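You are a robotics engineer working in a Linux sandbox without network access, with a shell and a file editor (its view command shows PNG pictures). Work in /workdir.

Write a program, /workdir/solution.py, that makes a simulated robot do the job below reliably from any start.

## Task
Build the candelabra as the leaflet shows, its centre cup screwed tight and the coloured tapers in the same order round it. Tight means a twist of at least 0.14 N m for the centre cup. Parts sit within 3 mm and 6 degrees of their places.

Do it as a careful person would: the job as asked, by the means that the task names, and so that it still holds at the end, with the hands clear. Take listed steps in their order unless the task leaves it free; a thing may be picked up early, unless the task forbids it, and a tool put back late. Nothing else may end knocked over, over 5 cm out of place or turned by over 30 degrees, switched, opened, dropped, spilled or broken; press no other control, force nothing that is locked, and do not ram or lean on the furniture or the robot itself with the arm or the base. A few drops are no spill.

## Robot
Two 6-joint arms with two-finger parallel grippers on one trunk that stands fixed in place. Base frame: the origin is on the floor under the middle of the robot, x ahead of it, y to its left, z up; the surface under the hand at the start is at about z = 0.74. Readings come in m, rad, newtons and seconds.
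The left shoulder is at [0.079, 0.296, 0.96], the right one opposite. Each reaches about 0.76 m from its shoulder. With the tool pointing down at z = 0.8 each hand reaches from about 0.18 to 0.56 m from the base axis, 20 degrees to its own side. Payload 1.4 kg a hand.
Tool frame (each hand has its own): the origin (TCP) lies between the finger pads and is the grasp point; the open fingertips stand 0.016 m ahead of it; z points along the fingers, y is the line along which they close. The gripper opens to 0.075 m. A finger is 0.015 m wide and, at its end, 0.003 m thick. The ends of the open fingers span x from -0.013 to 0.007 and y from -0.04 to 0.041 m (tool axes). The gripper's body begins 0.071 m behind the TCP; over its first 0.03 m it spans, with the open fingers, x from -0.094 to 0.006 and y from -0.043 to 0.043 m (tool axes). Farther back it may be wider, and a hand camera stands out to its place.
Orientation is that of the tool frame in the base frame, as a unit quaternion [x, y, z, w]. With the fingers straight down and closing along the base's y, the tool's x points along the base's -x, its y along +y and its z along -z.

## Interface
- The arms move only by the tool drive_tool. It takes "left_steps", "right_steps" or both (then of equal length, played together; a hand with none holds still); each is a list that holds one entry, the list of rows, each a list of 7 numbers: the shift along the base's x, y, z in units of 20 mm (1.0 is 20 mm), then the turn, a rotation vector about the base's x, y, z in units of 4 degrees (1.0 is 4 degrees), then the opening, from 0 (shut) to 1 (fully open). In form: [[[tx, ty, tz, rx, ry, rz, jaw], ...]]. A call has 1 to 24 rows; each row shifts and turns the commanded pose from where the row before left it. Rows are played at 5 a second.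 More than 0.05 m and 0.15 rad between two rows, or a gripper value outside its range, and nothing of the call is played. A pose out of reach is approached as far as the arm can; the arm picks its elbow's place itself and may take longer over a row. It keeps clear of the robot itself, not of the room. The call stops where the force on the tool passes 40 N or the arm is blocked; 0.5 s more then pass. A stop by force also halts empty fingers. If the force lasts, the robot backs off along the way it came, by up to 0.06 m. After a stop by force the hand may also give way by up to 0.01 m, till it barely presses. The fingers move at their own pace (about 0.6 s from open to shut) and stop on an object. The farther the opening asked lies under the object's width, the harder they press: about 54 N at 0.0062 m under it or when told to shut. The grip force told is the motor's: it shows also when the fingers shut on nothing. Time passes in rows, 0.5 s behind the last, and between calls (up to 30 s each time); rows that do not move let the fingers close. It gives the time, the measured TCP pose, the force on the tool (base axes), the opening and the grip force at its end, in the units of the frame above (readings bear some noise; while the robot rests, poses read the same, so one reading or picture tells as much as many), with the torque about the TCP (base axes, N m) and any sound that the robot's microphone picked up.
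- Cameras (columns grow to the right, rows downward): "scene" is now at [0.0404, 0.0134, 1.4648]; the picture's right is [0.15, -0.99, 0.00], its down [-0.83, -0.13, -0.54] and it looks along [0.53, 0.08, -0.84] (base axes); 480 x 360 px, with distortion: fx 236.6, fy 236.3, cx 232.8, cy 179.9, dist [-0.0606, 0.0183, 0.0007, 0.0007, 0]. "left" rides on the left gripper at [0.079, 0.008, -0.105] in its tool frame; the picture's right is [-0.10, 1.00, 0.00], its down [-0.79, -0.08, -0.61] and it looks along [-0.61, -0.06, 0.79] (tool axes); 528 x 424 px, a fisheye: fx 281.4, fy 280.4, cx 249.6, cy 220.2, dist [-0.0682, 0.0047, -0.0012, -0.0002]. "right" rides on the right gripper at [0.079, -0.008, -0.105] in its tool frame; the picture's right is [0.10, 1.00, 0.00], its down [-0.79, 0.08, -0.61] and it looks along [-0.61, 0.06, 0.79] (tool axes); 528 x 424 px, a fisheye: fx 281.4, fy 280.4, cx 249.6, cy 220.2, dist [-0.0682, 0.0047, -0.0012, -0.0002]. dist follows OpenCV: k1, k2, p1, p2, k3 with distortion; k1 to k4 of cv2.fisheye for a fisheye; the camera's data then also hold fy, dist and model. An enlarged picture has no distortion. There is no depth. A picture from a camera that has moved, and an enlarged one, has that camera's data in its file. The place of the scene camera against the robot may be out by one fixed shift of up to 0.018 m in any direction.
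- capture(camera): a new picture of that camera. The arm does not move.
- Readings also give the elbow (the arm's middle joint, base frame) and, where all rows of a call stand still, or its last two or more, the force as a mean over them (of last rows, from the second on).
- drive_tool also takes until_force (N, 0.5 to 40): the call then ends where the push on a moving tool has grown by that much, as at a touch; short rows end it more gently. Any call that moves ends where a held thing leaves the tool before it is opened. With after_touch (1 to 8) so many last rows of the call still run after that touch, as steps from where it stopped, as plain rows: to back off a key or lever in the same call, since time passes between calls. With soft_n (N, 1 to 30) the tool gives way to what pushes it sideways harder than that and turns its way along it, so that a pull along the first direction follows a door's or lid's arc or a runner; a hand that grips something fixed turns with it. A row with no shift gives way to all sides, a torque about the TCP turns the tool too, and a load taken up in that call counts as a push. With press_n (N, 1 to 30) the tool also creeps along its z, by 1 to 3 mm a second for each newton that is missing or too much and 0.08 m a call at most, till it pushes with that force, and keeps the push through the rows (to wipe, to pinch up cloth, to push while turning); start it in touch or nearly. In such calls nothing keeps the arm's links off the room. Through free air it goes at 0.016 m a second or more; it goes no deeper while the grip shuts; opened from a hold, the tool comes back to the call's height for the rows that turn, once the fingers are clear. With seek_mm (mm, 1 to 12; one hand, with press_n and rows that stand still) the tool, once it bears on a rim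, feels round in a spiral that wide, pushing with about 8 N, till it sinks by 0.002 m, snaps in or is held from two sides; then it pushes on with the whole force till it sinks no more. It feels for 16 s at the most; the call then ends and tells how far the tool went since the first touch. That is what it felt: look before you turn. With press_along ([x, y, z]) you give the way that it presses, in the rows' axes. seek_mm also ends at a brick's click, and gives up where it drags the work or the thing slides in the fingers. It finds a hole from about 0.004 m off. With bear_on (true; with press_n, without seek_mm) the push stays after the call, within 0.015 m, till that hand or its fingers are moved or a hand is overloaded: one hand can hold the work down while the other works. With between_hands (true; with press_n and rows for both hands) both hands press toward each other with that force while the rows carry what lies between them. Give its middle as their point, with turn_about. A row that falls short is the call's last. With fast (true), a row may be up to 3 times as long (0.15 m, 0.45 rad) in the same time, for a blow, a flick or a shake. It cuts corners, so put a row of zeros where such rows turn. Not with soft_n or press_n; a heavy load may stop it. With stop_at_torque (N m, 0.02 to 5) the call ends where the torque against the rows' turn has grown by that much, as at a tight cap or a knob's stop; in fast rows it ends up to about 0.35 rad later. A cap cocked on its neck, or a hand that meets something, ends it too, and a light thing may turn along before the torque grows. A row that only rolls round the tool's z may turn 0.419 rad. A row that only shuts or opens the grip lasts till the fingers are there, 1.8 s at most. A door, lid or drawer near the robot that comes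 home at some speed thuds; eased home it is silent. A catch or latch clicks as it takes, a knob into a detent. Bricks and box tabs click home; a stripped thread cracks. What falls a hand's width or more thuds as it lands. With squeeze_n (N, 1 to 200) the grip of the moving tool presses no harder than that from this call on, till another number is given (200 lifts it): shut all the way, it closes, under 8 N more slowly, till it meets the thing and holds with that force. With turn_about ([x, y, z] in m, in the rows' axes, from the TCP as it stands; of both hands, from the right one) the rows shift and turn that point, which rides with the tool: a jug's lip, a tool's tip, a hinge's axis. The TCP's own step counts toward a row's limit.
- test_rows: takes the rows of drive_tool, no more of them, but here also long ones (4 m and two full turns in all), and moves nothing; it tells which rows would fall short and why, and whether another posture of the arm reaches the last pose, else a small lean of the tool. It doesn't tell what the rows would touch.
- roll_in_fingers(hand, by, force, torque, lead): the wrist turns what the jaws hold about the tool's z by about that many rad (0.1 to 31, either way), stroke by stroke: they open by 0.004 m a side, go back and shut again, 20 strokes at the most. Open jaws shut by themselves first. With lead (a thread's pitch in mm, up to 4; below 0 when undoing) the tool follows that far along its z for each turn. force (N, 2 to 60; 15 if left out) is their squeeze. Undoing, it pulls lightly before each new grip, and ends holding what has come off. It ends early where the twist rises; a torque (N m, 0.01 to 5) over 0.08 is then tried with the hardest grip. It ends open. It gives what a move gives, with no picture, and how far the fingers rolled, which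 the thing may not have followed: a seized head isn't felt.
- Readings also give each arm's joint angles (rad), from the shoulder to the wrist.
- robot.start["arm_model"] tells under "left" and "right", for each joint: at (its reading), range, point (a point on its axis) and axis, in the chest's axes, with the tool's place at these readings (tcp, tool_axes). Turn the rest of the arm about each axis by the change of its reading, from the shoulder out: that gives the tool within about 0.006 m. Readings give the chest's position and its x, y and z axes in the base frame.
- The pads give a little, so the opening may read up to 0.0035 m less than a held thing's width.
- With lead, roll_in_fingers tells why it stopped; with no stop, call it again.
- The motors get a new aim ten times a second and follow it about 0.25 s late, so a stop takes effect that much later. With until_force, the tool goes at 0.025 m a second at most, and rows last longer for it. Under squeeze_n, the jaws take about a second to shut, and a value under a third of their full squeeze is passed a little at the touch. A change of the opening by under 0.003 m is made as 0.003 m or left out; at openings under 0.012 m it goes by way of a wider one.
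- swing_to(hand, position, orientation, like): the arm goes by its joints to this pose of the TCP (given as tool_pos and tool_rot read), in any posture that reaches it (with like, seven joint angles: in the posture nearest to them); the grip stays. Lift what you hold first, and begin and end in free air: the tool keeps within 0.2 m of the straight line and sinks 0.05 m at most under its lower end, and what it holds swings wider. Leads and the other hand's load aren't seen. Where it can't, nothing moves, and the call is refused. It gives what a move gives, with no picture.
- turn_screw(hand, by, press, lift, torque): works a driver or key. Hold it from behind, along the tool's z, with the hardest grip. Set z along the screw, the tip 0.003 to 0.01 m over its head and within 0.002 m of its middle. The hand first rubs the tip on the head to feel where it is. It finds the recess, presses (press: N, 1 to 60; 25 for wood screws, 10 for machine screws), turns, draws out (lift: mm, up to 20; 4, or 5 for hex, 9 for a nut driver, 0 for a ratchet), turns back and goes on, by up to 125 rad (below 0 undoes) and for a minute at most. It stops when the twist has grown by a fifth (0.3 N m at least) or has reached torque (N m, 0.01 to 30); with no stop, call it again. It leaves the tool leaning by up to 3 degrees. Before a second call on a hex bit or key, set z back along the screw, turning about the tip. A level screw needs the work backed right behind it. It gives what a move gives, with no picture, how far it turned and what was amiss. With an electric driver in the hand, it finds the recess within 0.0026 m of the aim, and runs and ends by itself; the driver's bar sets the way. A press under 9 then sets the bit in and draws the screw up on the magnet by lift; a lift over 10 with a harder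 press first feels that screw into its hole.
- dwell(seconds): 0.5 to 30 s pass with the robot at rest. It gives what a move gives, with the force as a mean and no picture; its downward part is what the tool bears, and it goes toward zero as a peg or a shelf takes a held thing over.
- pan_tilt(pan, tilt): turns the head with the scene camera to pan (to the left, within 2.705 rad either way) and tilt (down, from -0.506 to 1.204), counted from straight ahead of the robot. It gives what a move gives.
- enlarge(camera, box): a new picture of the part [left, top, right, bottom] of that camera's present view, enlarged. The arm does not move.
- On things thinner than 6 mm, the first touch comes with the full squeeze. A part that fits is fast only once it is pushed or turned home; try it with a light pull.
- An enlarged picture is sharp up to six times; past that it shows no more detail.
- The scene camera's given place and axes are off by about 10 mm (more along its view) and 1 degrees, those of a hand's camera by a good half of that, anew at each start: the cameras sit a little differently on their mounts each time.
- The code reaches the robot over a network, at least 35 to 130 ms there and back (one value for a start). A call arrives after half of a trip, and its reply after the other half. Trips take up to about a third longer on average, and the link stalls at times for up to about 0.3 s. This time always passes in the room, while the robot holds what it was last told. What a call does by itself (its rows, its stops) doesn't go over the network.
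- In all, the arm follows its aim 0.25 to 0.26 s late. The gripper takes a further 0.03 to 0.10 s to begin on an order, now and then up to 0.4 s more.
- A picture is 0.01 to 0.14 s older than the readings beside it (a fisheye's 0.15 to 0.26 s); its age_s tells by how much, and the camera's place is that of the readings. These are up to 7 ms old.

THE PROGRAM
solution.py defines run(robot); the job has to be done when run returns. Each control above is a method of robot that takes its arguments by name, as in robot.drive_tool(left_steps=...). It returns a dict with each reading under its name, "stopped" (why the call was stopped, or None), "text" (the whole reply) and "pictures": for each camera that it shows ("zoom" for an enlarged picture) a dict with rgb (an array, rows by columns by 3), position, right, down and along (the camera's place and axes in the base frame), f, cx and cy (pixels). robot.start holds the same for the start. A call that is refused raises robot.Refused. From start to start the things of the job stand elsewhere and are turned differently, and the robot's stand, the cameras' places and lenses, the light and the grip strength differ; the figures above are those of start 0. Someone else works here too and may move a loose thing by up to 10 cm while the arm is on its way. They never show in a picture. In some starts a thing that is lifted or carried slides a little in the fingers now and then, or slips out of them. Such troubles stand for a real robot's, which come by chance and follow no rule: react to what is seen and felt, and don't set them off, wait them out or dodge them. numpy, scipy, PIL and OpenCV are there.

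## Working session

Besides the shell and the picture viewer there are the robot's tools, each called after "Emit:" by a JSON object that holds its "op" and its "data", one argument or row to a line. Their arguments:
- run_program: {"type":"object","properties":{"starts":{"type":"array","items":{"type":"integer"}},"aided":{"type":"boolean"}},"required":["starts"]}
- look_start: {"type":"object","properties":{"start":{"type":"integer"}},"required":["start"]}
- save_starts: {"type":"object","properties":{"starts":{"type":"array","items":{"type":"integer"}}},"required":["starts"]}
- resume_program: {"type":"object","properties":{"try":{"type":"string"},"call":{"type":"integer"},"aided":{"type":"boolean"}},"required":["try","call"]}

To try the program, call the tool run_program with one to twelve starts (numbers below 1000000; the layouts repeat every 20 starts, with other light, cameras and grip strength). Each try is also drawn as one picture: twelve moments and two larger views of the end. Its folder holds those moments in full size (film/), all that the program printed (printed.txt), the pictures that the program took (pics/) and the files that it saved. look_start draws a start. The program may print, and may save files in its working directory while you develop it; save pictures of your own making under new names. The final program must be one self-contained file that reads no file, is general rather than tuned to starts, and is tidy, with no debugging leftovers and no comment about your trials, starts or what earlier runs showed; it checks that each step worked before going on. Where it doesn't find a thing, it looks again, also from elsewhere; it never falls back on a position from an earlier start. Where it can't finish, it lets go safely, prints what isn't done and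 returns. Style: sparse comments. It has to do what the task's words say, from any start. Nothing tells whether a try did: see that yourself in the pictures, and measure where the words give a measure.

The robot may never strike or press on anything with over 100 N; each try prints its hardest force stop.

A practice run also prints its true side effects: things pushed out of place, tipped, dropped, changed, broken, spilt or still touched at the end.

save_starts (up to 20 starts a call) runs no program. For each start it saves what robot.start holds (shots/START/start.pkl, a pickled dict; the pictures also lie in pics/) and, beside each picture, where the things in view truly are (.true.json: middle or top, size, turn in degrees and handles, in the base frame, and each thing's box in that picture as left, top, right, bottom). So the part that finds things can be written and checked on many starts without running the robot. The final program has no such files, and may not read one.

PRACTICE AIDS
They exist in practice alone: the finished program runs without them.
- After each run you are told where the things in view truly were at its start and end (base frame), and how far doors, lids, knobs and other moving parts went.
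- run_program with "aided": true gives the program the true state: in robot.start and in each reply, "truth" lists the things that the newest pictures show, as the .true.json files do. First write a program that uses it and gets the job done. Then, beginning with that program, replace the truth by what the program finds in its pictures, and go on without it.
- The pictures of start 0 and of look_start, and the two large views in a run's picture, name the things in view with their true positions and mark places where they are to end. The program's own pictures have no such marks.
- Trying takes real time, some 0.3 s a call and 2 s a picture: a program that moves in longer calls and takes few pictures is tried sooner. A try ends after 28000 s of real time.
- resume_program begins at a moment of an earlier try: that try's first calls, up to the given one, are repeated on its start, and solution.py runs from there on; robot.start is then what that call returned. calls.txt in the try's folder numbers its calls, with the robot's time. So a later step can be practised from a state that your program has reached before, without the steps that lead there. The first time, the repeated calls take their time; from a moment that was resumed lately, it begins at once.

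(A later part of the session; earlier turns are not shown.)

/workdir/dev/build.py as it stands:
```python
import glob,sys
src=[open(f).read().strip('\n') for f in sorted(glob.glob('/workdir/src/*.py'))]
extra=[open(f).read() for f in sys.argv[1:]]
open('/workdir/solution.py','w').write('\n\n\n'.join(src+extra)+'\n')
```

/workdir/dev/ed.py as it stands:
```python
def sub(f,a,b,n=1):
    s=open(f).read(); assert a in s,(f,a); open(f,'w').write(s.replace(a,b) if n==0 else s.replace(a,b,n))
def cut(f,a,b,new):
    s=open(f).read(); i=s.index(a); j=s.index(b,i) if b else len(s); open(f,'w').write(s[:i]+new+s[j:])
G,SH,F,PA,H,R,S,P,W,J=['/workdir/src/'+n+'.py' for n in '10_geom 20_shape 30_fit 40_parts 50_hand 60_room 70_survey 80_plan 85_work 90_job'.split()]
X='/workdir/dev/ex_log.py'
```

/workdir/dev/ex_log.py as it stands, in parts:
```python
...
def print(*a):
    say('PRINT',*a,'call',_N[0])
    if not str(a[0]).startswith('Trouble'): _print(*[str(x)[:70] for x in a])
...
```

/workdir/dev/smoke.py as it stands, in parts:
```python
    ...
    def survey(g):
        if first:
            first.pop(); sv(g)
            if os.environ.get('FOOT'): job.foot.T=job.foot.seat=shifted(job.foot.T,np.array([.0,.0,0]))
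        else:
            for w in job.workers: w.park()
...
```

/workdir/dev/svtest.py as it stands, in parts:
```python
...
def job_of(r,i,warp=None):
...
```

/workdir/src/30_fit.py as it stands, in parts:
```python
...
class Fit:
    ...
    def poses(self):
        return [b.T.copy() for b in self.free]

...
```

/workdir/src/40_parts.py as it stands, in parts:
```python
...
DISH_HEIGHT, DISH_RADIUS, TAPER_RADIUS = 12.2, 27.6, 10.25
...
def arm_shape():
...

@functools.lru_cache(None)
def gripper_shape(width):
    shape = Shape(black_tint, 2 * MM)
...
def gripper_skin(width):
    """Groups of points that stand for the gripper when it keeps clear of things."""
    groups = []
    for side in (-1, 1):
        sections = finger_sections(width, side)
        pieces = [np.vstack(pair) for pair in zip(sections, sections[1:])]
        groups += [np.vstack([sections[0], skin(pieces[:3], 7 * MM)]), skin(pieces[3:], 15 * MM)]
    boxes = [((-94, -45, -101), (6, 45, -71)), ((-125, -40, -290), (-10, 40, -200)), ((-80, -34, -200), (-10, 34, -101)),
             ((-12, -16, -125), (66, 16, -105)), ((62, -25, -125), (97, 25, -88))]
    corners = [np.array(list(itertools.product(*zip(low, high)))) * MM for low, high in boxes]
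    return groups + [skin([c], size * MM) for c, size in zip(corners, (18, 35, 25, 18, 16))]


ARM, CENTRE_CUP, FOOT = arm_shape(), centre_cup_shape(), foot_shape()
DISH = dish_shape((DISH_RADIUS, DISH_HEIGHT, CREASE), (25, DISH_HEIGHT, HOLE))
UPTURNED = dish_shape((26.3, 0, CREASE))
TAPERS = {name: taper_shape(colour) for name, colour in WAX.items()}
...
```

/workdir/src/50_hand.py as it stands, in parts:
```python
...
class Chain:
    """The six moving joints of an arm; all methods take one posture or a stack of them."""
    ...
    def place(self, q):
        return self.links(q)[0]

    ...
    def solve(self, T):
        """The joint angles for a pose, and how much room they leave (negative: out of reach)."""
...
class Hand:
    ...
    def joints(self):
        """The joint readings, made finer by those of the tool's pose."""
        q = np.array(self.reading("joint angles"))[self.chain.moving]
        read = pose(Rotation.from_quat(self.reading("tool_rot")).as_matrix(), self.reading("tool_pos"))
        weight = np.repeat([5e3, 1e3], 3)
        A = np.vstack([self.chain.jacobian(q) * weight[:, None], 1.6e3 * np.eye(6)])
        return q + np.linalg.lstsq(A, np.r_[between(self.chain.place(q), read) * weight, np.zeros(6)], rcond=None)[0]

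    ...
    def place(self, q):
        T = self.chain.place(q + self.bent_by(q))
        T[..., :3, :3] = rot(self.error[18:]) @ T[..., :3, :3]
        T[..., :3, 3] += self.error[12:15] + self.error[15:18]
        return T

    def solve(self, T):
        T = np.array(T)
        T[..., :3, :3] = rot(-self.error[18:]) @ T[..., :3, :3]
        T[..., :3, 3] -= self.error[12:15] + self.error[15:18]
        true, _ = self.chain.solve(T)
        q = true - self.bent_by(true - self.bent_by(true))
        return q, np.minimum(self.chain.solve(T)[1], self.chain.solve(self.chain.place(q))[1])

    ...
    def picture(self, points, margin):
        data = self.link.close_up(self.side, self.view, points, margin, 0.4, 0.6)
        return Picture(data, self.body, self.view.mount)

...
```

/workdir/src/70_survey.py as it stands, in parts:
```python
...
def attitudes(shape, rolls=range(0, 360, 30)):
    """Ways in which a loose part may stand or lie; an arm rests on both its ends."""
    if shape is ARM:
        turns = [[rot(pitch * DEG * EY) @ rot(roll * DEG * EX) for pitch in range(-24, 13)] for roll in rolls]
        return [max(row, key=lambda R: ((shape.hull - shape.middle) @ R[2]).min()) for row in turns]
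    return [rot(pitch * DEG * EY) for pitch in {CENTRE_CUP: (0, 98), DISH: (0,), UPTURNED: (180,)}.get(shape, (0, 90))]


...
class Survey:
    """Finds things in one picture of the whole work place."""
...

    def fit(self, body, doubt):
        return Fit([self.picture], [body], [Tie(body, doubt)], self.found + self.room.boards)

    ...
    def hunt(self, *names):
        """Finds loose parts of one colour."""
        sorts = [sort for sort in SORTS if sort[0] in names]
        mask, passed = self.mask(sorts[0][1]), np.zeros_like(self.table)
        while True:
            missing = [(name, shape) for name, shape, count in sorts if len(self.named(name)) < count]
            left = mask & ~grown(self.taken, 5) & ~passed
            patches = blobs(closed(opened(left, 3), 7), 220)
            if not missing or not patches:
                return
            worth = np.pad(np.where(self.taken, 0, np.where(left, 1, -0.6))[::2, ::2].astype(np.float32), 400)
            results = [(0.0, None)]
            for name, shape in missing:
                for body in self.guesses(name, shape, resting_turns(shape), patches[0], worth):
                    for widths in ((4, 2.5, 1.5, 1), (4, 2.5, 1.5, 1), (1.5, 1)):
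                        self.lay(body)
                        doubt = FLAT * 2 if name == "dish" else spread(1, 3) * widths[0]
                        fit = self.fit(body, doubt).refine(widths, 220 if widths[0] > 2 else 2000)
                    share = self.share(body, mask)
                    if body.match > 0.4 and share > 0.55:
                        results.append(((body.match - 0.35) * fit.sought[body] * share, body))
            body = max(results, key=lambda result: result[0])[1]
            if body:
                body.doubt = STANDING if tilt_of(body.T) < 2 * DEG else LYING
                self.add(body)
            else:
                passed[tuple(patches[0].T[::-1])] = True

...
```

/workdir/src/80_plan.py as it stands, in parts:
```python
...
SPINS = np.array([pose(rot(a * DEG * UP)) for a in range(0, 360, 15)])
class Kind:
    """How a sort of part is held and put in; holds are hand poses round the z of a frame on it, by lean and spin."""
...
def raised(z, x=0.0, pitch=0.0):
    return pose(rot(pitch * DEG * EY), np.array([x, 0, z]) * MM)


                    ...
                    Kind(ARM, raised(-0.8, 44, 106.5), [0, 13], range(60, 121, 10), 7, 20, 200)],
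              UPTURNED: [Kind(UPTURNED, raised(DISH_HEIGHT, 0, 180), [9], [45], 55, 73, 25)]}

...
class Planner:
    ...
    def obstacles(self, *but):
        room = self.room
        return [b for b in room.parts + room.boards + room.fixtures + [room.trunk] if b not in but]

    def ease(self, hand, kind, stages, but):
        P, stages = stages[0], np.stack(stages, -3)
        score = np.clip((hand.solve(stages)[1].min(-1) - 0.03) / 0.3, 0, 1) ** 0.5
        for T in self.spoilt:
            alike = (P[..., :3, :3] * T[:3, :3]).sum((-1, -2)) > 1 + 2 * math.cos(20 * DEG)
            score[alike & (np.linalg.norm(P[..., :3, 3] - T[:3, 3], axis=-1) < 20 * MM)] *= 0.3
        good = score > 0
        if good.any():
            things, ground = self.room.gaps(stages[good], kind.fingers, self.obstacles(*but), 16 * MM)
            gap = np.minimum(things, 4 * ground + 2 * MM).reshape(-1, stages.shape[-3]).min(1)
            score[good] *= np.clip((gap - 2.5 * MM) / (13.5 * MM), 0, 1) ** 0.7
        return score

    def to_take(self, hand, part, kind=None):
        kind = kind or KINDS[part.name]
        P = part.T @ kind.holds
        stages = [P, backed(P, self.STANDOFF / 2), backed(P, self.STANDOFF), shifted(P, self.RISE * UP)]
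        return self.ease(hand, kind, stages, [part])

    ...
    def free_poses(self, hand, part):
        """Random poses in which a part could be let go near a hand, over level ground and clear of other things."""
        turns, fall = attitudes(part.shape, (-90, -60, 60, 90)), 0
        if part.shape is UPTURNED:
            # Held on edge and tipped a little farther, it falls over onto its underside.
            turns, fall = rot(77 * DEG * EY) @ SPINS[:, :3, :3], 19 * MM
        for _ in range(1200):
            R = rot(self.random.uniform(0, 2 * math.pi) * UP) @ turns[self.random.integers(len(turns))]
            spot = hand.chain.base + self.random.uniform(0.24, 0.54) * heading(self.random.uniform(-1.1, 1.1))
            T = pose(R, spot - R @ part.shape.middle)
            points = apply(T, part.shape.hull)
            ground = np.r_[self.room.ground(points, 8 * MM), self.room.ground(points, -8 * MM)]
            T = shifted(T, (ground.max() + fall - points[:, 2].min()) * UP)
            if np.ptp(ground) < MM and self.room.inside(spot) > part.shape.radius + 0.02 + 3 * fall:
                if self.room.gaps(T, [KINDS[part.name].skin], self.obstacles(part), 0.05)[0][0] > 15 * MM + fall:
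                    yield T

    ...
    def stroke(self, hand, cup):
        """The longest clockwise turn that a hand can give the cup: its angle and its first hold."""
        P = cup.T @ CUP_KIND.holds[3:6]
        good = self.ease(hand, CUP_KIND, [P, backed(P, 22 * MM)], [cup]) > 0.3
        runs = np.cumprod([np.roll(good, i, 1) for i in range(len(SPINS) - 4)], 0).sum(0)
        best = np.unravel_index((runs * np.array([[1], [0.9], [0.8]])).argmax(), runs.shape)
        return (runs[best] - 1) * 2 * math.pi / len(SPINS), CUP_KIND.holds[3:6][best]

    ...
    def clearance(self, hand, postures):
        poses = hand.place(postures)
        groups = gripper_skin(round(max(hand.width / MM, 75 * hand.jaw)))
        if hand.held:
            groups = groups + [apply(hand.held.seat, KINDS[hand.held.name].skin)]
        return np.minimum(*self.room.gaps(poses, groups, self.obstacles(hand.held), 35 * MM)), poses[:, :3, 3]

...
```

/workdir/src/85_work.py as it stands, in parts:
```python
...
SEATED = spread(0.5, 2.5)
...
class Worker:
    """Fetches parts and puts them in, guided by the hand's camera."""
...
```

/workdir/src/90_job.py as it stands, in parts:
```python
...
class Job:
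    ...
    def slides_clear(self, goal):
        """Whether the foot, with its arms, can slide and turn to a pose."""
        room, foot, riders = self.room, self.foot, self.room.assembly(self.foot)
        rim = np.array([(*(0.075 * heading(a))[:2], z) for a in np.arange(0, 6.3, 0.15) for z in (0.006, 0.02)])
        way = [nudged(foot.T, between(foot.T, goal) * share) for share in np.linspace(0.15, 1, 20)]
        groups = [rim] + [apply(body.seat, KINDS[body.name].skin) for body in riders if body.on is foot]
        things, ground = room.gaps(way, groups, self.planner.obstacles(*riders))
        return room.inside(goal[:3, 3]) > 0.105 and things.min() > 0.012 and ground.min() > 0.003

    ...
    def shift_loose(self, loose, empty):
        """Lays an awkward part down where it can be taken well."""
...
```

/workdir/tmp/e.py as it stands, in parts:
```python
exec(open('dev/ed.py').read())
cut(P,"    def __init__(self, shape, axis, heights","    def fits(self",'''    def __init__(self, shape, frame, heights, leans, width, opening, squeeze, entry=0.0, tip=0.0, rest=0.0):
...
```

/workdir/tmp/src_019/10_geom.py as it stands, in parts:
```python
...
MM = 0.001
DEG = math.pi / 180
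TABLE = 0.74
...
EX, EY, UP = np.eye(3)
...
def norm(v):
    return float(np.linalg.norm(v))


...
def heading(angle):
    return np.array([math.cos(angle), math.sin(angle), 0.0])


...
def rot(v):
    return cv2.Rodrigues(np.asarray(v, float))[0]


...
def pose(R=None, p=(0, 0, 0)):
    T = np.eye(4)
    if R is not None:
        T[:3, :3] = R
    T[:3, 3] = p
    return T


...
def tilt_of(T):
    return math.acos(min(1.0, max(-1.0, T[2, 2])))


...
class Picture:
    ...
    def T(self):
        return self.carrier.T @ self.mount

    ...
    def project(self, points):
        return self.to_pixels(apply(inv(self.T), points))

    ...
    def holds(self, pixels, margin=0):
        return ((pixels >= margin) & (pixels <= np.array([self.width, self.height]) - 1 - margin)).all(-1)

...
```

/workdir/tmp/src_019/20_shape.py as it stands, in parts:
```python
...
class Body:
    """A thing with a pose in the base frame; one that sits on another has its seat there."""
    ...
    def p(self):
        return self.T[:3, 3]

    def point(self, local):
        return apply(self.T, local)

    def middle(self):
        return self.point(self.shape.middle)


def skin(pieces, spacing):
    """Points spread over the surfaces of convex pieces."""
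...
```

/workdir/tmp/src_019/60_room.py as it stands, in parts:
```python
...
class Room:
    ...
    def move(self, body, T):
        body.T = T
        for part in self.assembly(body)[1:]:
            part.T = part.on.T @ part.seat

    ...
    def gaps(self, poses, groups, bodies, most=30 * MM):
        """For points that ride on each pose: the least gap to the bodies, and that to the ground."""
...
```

View /workdir/tmp/a.png

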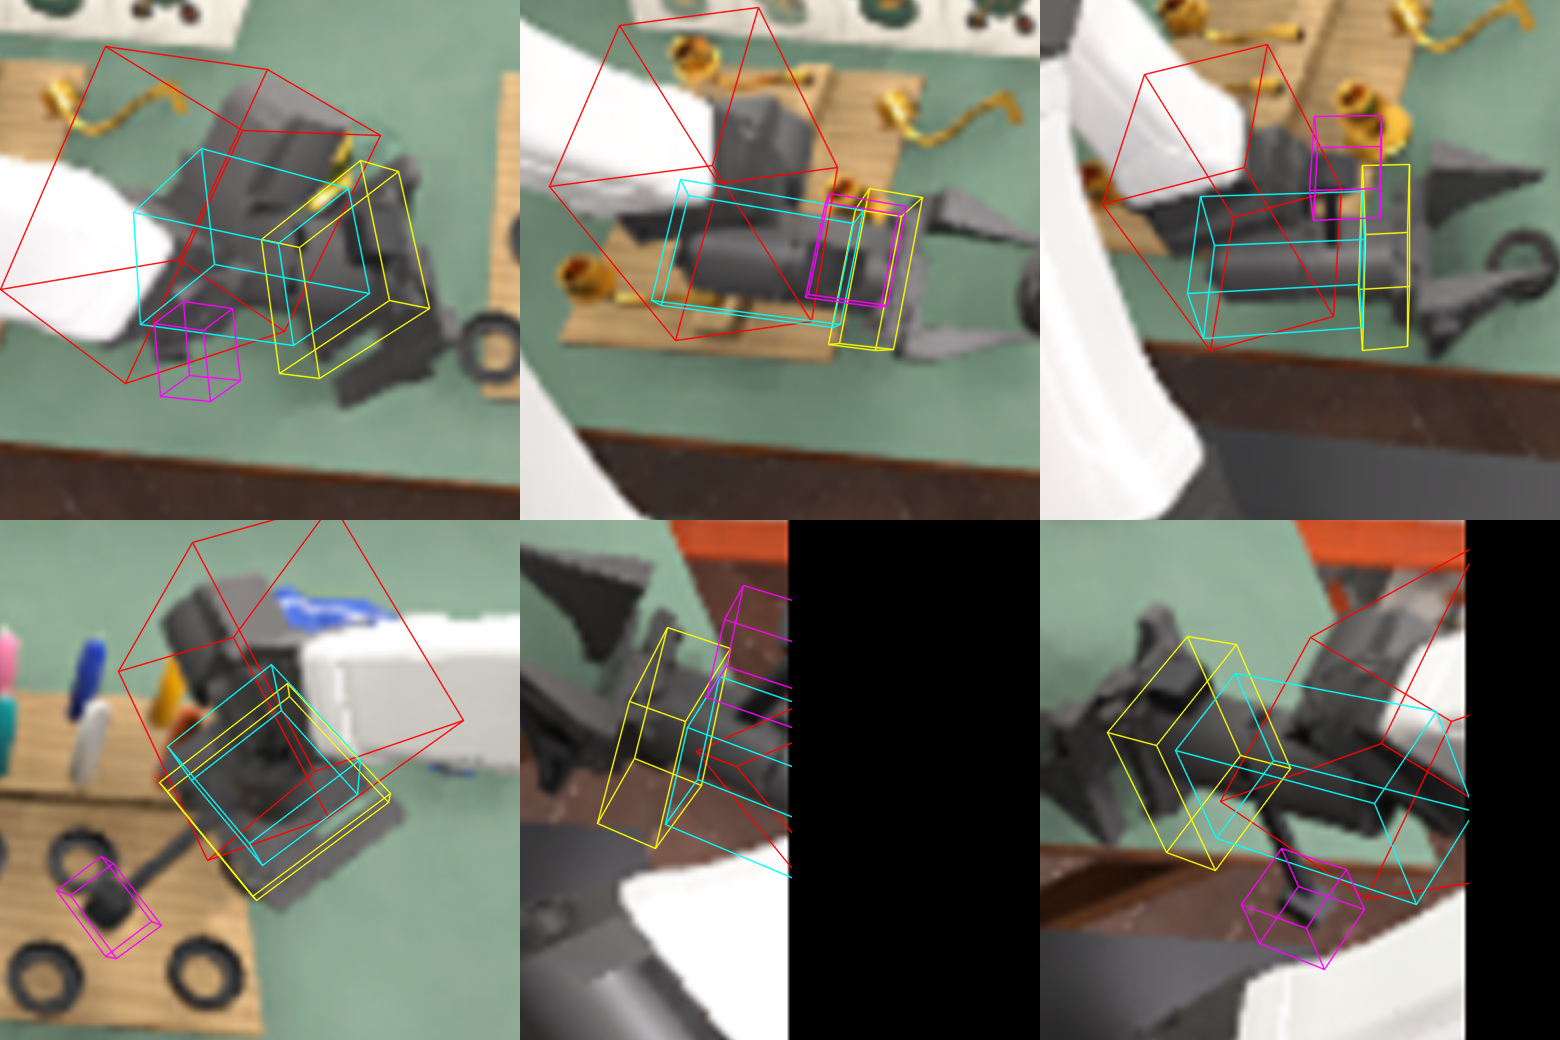

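```bash
cd /workdir && grep -n "def smooth" -A8 src/10_geom.py; grep -n "def skin" -A14 src/20_shape.py; python3 - <<'E'
exec(open('dev/ed.py').read())
cut(PA,"    boxes = [((-94, -45, -101)","\n\nARM, CENTRE_CUP, FOOT =",'''    return groups + [box_skin((-94, -45, -101), (6, 45, -71), 18), box_skin((-80, -34, -200), (-10, 34, -101), 25),
                     box_skin((-12, -16, -125), (66, 16, -105), 18), box_skin((62, -25, -125), (97, 25, -88), 16)]
''')
sub(PA,"@functools.lru_cache(None)\ndef gripper_skin",'''def box_skin(low, high, spacing):
    return skin([np.array(list(itertools.product(*zip(low, high)))) * MM], spacing * MM)


@functools.lru_cache(None)
def gripper_skin''')
sub(PA,"ARM, CENTRE_CUP, FOOT = arm_shape()","WRIST = [box_skin((-135, -31, -200), (-70, 31, -135), 22), box_skin((-115, -45, -290), (-10, 45, -200), 30)]\nARM, CENTRE_CUP, FOOT = arm_shape()")
sub(P,"    def ease(self, hand, kind, stages, but):",'''    def gaps(self, hand, postures, groups, but, most):
        """Gaps to things and to the ground, also for the wrist's motors, which don't turn with the last two joints."""
        wrists, bodies = hand.place(np.where(np.arange(6) < 4, postures, Chain.REST)), self.obstacles(but)
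        return np.minimum(self.room.gaps(hand.place(postures), groups, bodies, most), self.room.gaps(wrists, WRIST, bodies, most))

    def ease(self, hand, kind, stages, part):''')
sub(P,"""        score = np.clip((hand.solve(stages)[1].min(-1) - 0.03) / 0.3, 0, 1) ** 0.5""","""        postures, room = hand.solve(stages)
        score = np.clip((room.min(-1) - 0.03) / 0.3, 0, 1) ** 0.5""")
sub(P,"self.room.gaps(stages[good], kind.fingers, self.obstacles(*but), 16 * MM)","self.gaps(hand, postures[good], kind.fingers, part, 16 * MM)")
sub(P,"stages, [part])","stages, part)",0)
sub(P,"22 * MM)], [cup])","22 * MM)], cup)")
sub(P,"        poses = hand.place(postures)\n        groups = gripper_skin","        groups = gripper_skin")
sub(P,"return np.minimum(*self.room.gaps(poses, groups, self.obstacles(hand.held), 35 * MM)), poses[:, :3, 3]","return self.gaps(hand, postures, groups, hand.held, 35 * MM).min(0), hand.place(postures)[:, :3, 3]")
sub(P,"UPTURNED: [Kind(UPTURNED, raised(DISH_HEIGHT, 0, 180), [9], [45], 55, 73, 25)]}","UPTURNED: [Kind(UPTURNED, raised(DISH_HEIGHT, 0, 180), [9], leans, 55, 73, 25) for leans in ([45], [-15, 0, 15, 30])]}")
sub(P,"""        turns, fall = attitudes(part.shape, (-90, -60, 60, 90)), 0
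        if part.shape is UPTURNED:
            # Held on edge and tipped a little farther, it falls over onto its underside.
            turns, fall = rot(77 * DEG * EY) @ SPINS[:, :3, :3], 19 * MM
        for _ in range(1200):
            R = rot(self.random.uniform(0, 2 * math.pi) * UP) @ turns[self.random.integers(len(turns))]
""","""        rests = [(R, 0) for R in attitudes(part.shape, (-90, -60, 60, 90))]
        if part.shape is UPTURNED:
            # Held on edge and tipped a little farther, it falls over onto its underside.
            rests = 3 * rests + [(rot(77 * DEG * EY) @ spin[:3, :3], 19 * MM) for spin in SPINS]
        for _ in range(1200):
            R, fall = rests[self.random.integers(len(rests))]
            R = rot(self.random.uniform(0, 2 * math.pi) * UP) @ R
""")
sub(S,"    def fit(self, body, doubt):",'''    def evenness(self, dish):
        """How little the light varies round a dish's hole: an upright one shows its dark inner wall there."""
        ring = np.array([r * MM * heading(a) for r in (17, 19, 21, 23) for a in np.arange(0, 6.2, 0.13)])
        pixels = self.picture.project(dish.point(ring)).round().astype(int)
        light = self.rgb[tuple(pixels[self.picture.holds(pixels)].T[::-1])].sum(-1)
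        return np.percentile(light, 8) / (np.median(light) + 1)

    def fit(self, body, doubt):''')
sub(S,"if body.match > 0.4 and share > 0.55:","if body.match > 0.4 and share > 0.55 and (shape is not UPTURNED or self.evenness(body) > 0.72):")
E
cat > tmp/t_f.py <<'E'
exec(open('/workdir/dev/svtest.py').read().split("if __name__")[0])
ev=Survey.evenness
def one(a):
    L=[]
    def e(self,d): v=ev(self,d); L.append((d.middle()[:2],v)); return v
    Survey.evenness=e
    job,pic,s,held=job_of(*a); job.survey(())
    return a,' '.join('%s%s'%('U' if b.shape is UPTURNED else 'd',['%.2f'%max([v for p,v in L if norm(p-b.middle()[:2])<.02],default=0)][0]) for b in job.room.parts if b.name=='dish' and not b.on)
L=[(r,i) for r in ('023_start42','023_start43','023_start1047') for i in (0,3,4,6)]+[('023_start5',2)]+[(d.split('/')[-1],0) for d in sorted(glob.glob('/workdir/runs/01[89]*'))]
with Pool(2) as p:
    for o in p.map(one,L,1): print(*o)
E
python3 tmp/t_f.py
```

```text
179:    def smooth(self):
180-        if "smooth" not in self.layers:
181-            self.layers["smooth"] = cv2.GaussianBlur(self.rgb.astype(np.float32), (0, 0), 0.7)
182-        return self.layers["smooth"]
183-
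184-
185-def sample(image, pixels):
186-    pixels = np.asarray(pixels, np.float32)
187-    grid = pixels.reshape(len(pixels), -1, 2)
169:def skin(pieces, spacing):
170-    """Points spread over the surfaces of convex pieces."""
171-    corners, rest = [], []
172-    for piece in pieces:
173-        hull = ConvexHull(piece)
174-        corners.append(piece[hull.vertices])
175-        a, b = piece[hull.simplices.ravel()], piece[np.roll(hull.simplices, 1, 1).ravel()]
176-        count = int(np.linalg.norm(a - b, axis=1).max() / spacing) + 2
177-        rest += [a + share * (b - a) for share in np.linspace(0, 1, count + 1)[1:-1]]
178-    points = np.vstack(corners + rest)
179-    return points[np.unique(np.floor(points / spacing), axis=0, return_index=True)[1]]
('023_start42', 0) d0.64 d0.21 d0.61 d0.56 d0.59 d0.53
('023_start42', 3) U0.93 U0.92 U0.93 d0.62 d0.57 d0.53
('023_start42', 4) U0.92 U0.93 U0.93 d0.62 d0.59 d0.53
('023_start42', 6) U0.92 U0.94 d0.41 d0.62 d0.58 d0.53
('023_start43', 0) d0.58 d0.61 d0.44 d0.32 d0.59 d0.57
('023_start43', 3) U0.91 U0.89 U0.95 d0.43 d0.64 d0.36
('023_start43', 4) U0.91 U0.89 U0.95 d0.44 d0.65 d0.32
('023_start43', 6) U0.87 U0.96 d0.17 d0.62 d0.43 d0.33
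('023_start1047', 0) d0.56 d0.59 d0.44 d0.64 d0.45 d0.31
('023_start1047', 3) U0.86 U0.91 U0.94 d0.59 d0.43 d0.30
('023_start1047', 4) U0.90 d0.16 U0.93 d0.60 d0.42 d0.30
('023_start1047', 6) U0.90 d0.15 U0.94 d0.61 d0.42 d0.30
('023_start5', 2) U0.94 d0.70 d0.71 U0.96 d0.64 d0.62
('018_start40', 0) d0.76 d0.65 d0.67 d0.60 d0.36 d0.27
('018_start41', 0) d0.62 d0.63 d0.67 d0.00 d0.00 d0.63
('018_start42', 0) d0.59 d0.67 d0.61 d0.54 d0.61 d0.54
('018_start43', 0) d0.61 d0.68 d0.39 d0.31 d0.58 d0.58
('018_start44', 0) d0.66 d0.40 d0.61 d0.59 d0.34 d0.44
('018_start45', 0) d0.74 d0.71 d0.76 d0.66 d0.63 d0.00
('018_start46', 0) d0.57 d0.64 d0.34 d0.56 d0.57 d0.29
('018_start47', 0) d0.64 d0.68 d0.70 d0.66 d0.54 d0.40
('018_start48', 0) d0.56 d0.62 d0.68 d0.54 d0.59 d0.58
('018_start49', 0) d0.68 d0.74 d0.76 d0.64 d0.68 d0.62
('018_start50', 0) d0.64 d0.71 d0.70 d0.58 d0.65 d0.59
('018_start51', 0) d0.63 d0.64 d0.39 d0.58 d0.53 d0.29
('019_start52', 0) d0.53 d0.60 d0.49 d0.60 d0.44 d0.22
('019_start53', 0) d0.69 d0.72 d0.68 d0.56 d0.60 d0.20
('019_start54', 0) d0.70 d0.67 d0.71 d0.61 d0.00 d0.00
('019_start55', 0) d0.67 d0.74 d0.70 d0.59 d0.58 d0.60
('019_start56', 0) d0.69 d0.71 d0.63 d0.61 d0.59 d0.34
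('019_start57', 0) d0.44 d0.68 d0.71 d0.57 d0.64 d0.57
('019_start58', 0) d0.64 d0.67 d0.63 d0.00 d0.63 d0.44
('019_start59', 0) d0.47 d0.52 d0.48 d0.56 d0.50 d0.29
('019_start61', 0) d0.00 d0.72 d0.73 d0.20 d0.00 d0.00
('019_start64', 0) d0.66 d0.45 d0.57 d0.55 d0.30 d0.40
('019_start66', 0) d0.69 d0.72 d0.37 d0.59 d0.60 d0.40
('019_start71', 0) d0.70 d0.72 d0.00 d0.62 d0.58 d0.32
```

```bash
cd /workdir && python3 - <<'E'
exec(open('dev/ed.py').read())
sub(S,"self.evenness(body) > 0.72):\n                        results.append(((body.match - 0.35) * fit.sought[body] * share, body))","self.evenness(body) > 0.81):\n                        results.append(((body.match - 0.35) * fit.sought[body] * share * (1 + (shape is UPTURNED)), body))")
E
cat > tmp/t_g.py <<'E'
exec(open('/workdir/dev/state.py').read())
def test(r,i,sel):
    job,pic,s,held=job_of(r,i); job.survey(())
    def take(self,part,hold,kind): print('  take',self.hand.side,part.name,part.p,'width',kind.width,'tilt',180-tilt_of(part.T@hold)/DEG)
    Worker.take=take; Worker.lift=lambda s:None; Worker.lay_down=lambda s,T:print('  lay',T[:3,3],tilt_of(T)/DEG)
    for b in sel(job):
        print(r,b.name,b.p,tilt_of(b.T)/DEG)
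        t=time.time()
        try: job.shift_loose([b],[p for p in job.places if p.name==b.name and not p.part and p.on] )
        except Failed as e: print('  ',e)
        print('   %.0fs'%(time.time()-t))
test('019_start56',1,lambda j:[b for b in j.room.parts if b.name=='arm' and not b.on])
for r in ('023_start42','023_start43','023_start1047'): test(r,3,lambda j:[b for b in j.room.parts if b.shape is UPTURNED])
E
python3 tmp/t_g.py > tmp/o1 2>&1 & python3 dev/smoke.py 2 3 4 5; wait; cat tmp/o1
```

```text
2 63s sim 789 calls 424 [0.4101 0.0701] F12 La2:5 La4:9 La2:10 La1:5 La2:10 Lc3:10 Rd3:10 Rd4:4 Ld2:5 Rd3:7 Rd2:8 Rd0:9 Rw3:10 Ro6:9 Ry4:10 Rp4:10 Rt3:10 Rb3:10  ['The candelabra is built.'] [2.3 3.  2. ] 
3 63s sim 774 calls 418 [0.37 0.06] F0 La4:10 La4:7 La2:10 La1:7 La2:10 Lc3:10 Rd4:6 Rd3:7 Rd3:10 Rd2:8 Rd0:9 Rd2:8 Rw3:10 Ro6:9 Rp3:10 Ry3:10 Rb3:10 Rt3:10  ['The candelabra is built.'] [3.1 3.  1.8] 
4 137s sim 944 calls 502 [0.4    0.1002] F-24 La2:10 F-144 La2:10 La2:10 F144 La4:10 * La3:4 Lc3:10 Rd3:10 Rd4:6 Rd2:8 Rd2:8 Rd3:5 * * * Ld2:1 Rw4:10 Ry4:9 Rb4:10 Ro3:10 Rp3:10 Lt6:8  ['The candelabra is built.'] [3.  4.  2.5] 
5 61s sim 801 calls 424 [0.36   0.1601] F0 La6:3 La2:10 La2:6 La1:6 La3:9 Lc3:10 Ld0:10 Rd3:10 Rd2:9 Ld3:8 Ld2:6 Ld3:7 Lw4:10 Rb4:10 Ro6:9 Ry3:10 Rt3:10 Lp4:10  ['The candelabra is built.'] [5.  4.  1.9] 
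019_start56 arm [0.6652 0.4631 0.7469] 92.29648677067858
  take left arm [0.6652 0.4631 0.7469] width 0.007 tilt 35.171711563959775
  lay [0.4219 0.6508 0.7459] 90.0
   2s
023_start42 dish [0.3269 0.6808 0.7524] 179.70018015515984
  take left dish [0.3269 0.6808 0.7524] width 0.055 tilt 0.2998198448401581
  lay [0.46   0.1903 0.7522] 180.0
   4s
023_start42 dish [ 0.3958 -0.5514  0.7524] 179.80452183854888
  take right dish [ 0.3958 -0.5514  0.7524] width 0.055 tilt 0.1954781614511205
  lay [ 0.3647 -0.4855  0.7522] 180.0
   3s
023_start42 dish [ 0.4092 -0.4033  0.7524] 179.80975971723984
  take right dish [ 0.4092 -0.4033  0.7524] width 0.055 tilt 0.1902402827601577
  lay [ 0.4532 -0.5104  0.7522] 180.0
   3s
023_start43 dish [ 0.3541 -0.3173  0.7605] 179.79091624148788
  take right dish [ 0.3541 -0.3173  0.7605] width 0.055 tilt 0.20908375851212213
  lay [ 0.3629 -0.0408  0.7522] 180.0
   4s
023_start43 dish [ 0.3303 -0.5102  0.7522] 179.57239925293527
  take right dish [ 0.3303 -0.5102  0.7522] width 0.055 tilt 0.42760074706473006
  lay [ 0.4294 -0.5609  0.7522] 180.0
   4s
023_start43 dish [0.3024 0.4948 0.7523] 179.90917370999298
  take left dish [0.3024 0.4948 0.7523] width 0.055 tilt 0.09082629000701559
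  lay [0.4345 0.4956 0.7522] 180.0
   5s
023_start1047 dish [ 0.2926 -0.5366  0.7523] 179.62952625137828
  take right dish [ 0.2926 -0.5366  0.7523] width 0.055 tilt 0.3704737486217198
  lay [ 0.3952 -0.4103  0.7522] 180.0
   4s
023_start1047 dish [ 0.2736 -0.4398  0.7523] 179.59856125260626
  take right dish [ 0.2736 -0.4398  0.7523] width 0.055 tilt 0.4014387473937404
  lay [0.3171 0.0467 0.7522] 180.0
   4s
023_start1047 dish [0.3246 0.5973 0.7523] 179.75250827279248
  take left dish [0.3246 0.5973 0.7523] width 0.055 tilt 0.24749172720751744
  lay [0.3513 0.136  0.7522] 180.0
   5s
```

```bash
cd /workdir && (python3 dev/smoke.py 8 9 10 13 & python3 dev/smoke.py 14 16 17 19; wait)
```

```text
8 53s sim 778 calls 419 [0.3502 0.0601] F-12 La5:6 La4:10 La0:6 La2:10 La3:10 Lc3:10 Rd3:10 Rd3:7 Rd2:9 Ld3:6 Rd0:9 Rd0:10 Rw3:10 Rt6:9 Ry3:10 Rb3:10 Ro3:10 Rp3:10  ['The candelabra is built.'] [2.1 4.  2. ] 
14 100s sim 874 calls 467 [0.3899 0.06  ] F24 La2:10 F18 La1:8 La5:9 La2:10 * ~* F-18 La4:7 Lc3:10 Rd3:4 Rd4:5 Rd3:8 Rd3:8 Rd2:10 Rd0:10 Rw3:10 Rt6:9 Ry4:9 Rb3:10 Ro3:10 Rp3:10  ['The candelabra is built.'] [3.3 5.  1.7] 
9 63s sim 799 calls 424 [0.3501 0.1201] F12 La5:4 La3:10 La1:6 La1:6 La2:10 Lc3:10 Rd3:6 Rd3:7 Ld3:7 Rd2:10 Rd0:8 Ld4:2 Lw6:9 Rb4:10 Rt6:8 Ry4:10 Rp3:10 Ro3:10  ['The candelabra is built.'] [3.1 3.  2.1] 
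16 68s sim 782 calls 420 [0.4101 0.1601] F-12 La6:6 La2:10 La3:10 La1:6 La5:4 Lc3:10 Ld2:8 Rd3:8 Rd2:8 Rd5:3 Rd4:4 Ld3:5 Lw6:9 Rb6:8 Ry4:9 Rp4:9 Ro3:10 Lt4:10  ['The candelabra is built.'] [5.7 4.  2.6] 
10 57s sim 772 calls 418 [0.36 0.09] F0 La5:9 La3:9 La3:10 La2:10 La1:9 Lc3:10 Rd3:7 Rd3:7 Rd2:10 Ld0:9 Ld3:7 Rd0:10 Rw3:10 Rt6:9 Ry4:9 Rb3:10 Ro3:10 Rp3:10  ['The candelabra is built.'] [2.1 4.  2.2] 
13 85s sim 846 calls 451 [0.34 0.14] F0 La3:10 La2:10 La1:10 La1:9 * F18 La4:10 Lc3:10 Rd3:6 Rd3:5 Ld0:9 Rd2:10 Rd2:9 Ld2:7 Lw6:9 Rb4:10 Ry4:10 Rp3:10 Ro3:10 Lt4:10  ['The candelabra is built.'] [3.7 4.  2.4] 
17 91s sim 833 calls 448 [0.35 0.04] F-24 La3:9 La2:10 La2:10 F126 La3:10 * ~La3:5 Lc3:10 Rd3:10 Rd3:7 Rd2:9 Rd2:8 Rd2:9 Rd0:9 Rw3:10 Rt4:10 Rb4:10 Ry3:10 Rp3:10 Ro3:10  ['The candelabra is built.'] [2.2 3.  1.9] 
19 65s sim 803 calls 433 [0.41   0.0999] F-12 La4:4 La2:10 La1:5 La2:10 F-18 La3:6 Lc3:10 Ld3:5 Rd3:7 Rd3:3 Rd3:9 Rd0:9 Rd4:2 Rw4:10 Rb6:8 Rt6:9 Rp4:10 Ry3:10 Ro3:10  ['The candelabra is built.'] [2.1 4.  2.8] 
```

```bash
cd /workdir && python3 - <<'E'
exec(open('dev/ed.py').read())
sub(J,"> 0.105 and","> 0.1 and")
sub('tmp/t_g.py',"    for b in sel(job):","""    if r[2]=='3':
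        job.room.move(job.foot,pose(None,(.38,.1,TABLE)))
        for pl in job.arms:
            pl.part=Body('arm',ARM,pl.T,SEATED,job.foot,pl.seat); job.room.parts.append(pl.part)
    for b in sel(job):""")
sub('tmp/t_g.py',"test('019_start56'","#test('019_start56'")
E
python3 tmp/t_g.py; cat dev/sm.py | head -50
```

```text
023_start42 dish [0.3269 0.6808 0.7524] 179.70018015515984
  take left dish [0.3269 0.6808 0.7524] width 0.055 tilt 0.2998198448401581
  lay [0.5381 0.2366 0.7522] 180.0
   5s
023_start42 dish [ 0.3958 -0.5514  0.7524] 179.80452183854888
  take right dish [ 0.3958 -0.5514  0.7524] width 0.055 tilt 44.92702669649961
  lay [ 0.4814 -0.4883  0.7846] 77.0
   5s
023_start42 dish [ 0.4092 -0.4033  0.7524] 179.80975971723984
  take right dish [ 0.4092 -0.4033  0.7524] width 0.055 tilt 45.17904930024275
  lay [ 0.4025 -0.2449  0.7926] 77.0
   6s
023_start43 dish [ 0.3541 -0.3173  0.7605] 179.79091624148788
  take right dish [ 0.3541 -0.3173  0.7605] width 0.055 tilt 44.91269406606506
  lay [ 0.3925 -0.33    0.7925] 77.0
   6s
023_start43 dish [ 0.3303 -0.5102  0.7522] 179.57239925293527
  take right dish [ 0.3303 -0.5102  0.7522] width 0.055 tilt 44.61694837867691
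  lay [ 0.3804 -0.4492  0.7843] 77.0
   7s
023_start43 dish [0.3024 0.4948 0.7523] 179.90917370999298
  take left dish [0.3024 0.4948 0.7523] width 0.055 tilt 45.0681410233054
  lay [0.3637 0.5136 0.7846] 77.0
   8s
023_start1047 dish [ 0.2926 -0.5366  0.7523] 179.62952625137828
  take right dish [ 0.2926 -0.5366  0.7523] width 0.055 tilt 44.73625719194567
  lay [ 0.3824 -0.2517  0.7926] 77.0
   7s
023_start1047 dish [ 0.2736 -0.4398  0.7523] 179.59856125260626
  take right dish [ 0.2736 -0.4398  0.7523] width 0.055 tilt 44.91926836787647
  lay [ 0.3943 -0.2922  0.7926] 77.0
   6s
023_start1047 dish [0.3246 0.5973 0.7523] 179.75250827279248
  take left dish [0.3246 0.5973 0.7523] width 0.055 tilt 45.22945355085895
  lay [0.4081 0.6346 0.7843] 77.0
   7s
import sys,re,glob
# compact story of runs
for d in sorted(sum([glob.glob(f'/workdir/runs/{a}*') for a in sys.argv[1:]],[])):
    out=[]; low=[]
    def flush():
        if low: out.append('('+' '.join(low)+')'); low.clear()
    for l in open(d+'/log.txt'):
        if m:=re.match(r'   next_move (\w)\w+ (.*) at .* tilt (\d+) lean (-?\d+)',l): flush(); out.append('\n %s %s t%s l%s'%(m[1].upper(),m[2],m[3],m[4]))
        elif m:=re.match(r'>> (mount|screw|slide_foot|lay_down) .*call (\d+)',l): flush(); out.append('%s#%s'%(m[1][0],m[2]))
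        elif m:=re.match(r'   (?:lower|wiggle) to (\S+): \[(\S+) (\S+) (\S+)\]',l): low.append(l[-2].lower()*('wig' in l)+'%.0f'%float(m[4]))
        elif m:=re.match(r'   mount RESULT .*? (ok|CROOKED)(.*)',l): flush(); out.append(m[1])
        elif m:=re.match(r'LOOK #(\d+) LOST (\w+)',l): flush(); out.append('LOST#%s'%m[1])
        elif m:=re.match(r'PRINT (.*) call (\d+)',l): flush(); out.append('[%s#%s]'%(m[1].replace('Trouble: ','').replace('the ','').replace(' is not where it was expected','?')[:40],m[2]))
        elif m:=re.match(r'SURVEY call (\d+) found (\d+) members (\d+)',l): flush(); out.append('S%s/%s'%(m[2],m[3]))
        elif m:=re.match(r'   twist (\S+) z (\S+) yaw \S+ tq (\S+)',l):
            if float(m[3])>.25: out.append('tq%s@%s'%(m[3],m[2]))
        elif 'sound' in l: flush(); out.append('SOUND'+l.split()[0])
        elif l.startswith('Traceback'): out.append('CRASH')
    flush(); print(d.split('/')[-1],' '.join(out))
```

```bash
cd /workdir && python3 dev/build.py dev/ex_log.py && rm -rf tmp/src_024 && cp -r src tmp/src_024 && python3 -c "import solution" && rm -f log.txt
```

```text
(no output)
```

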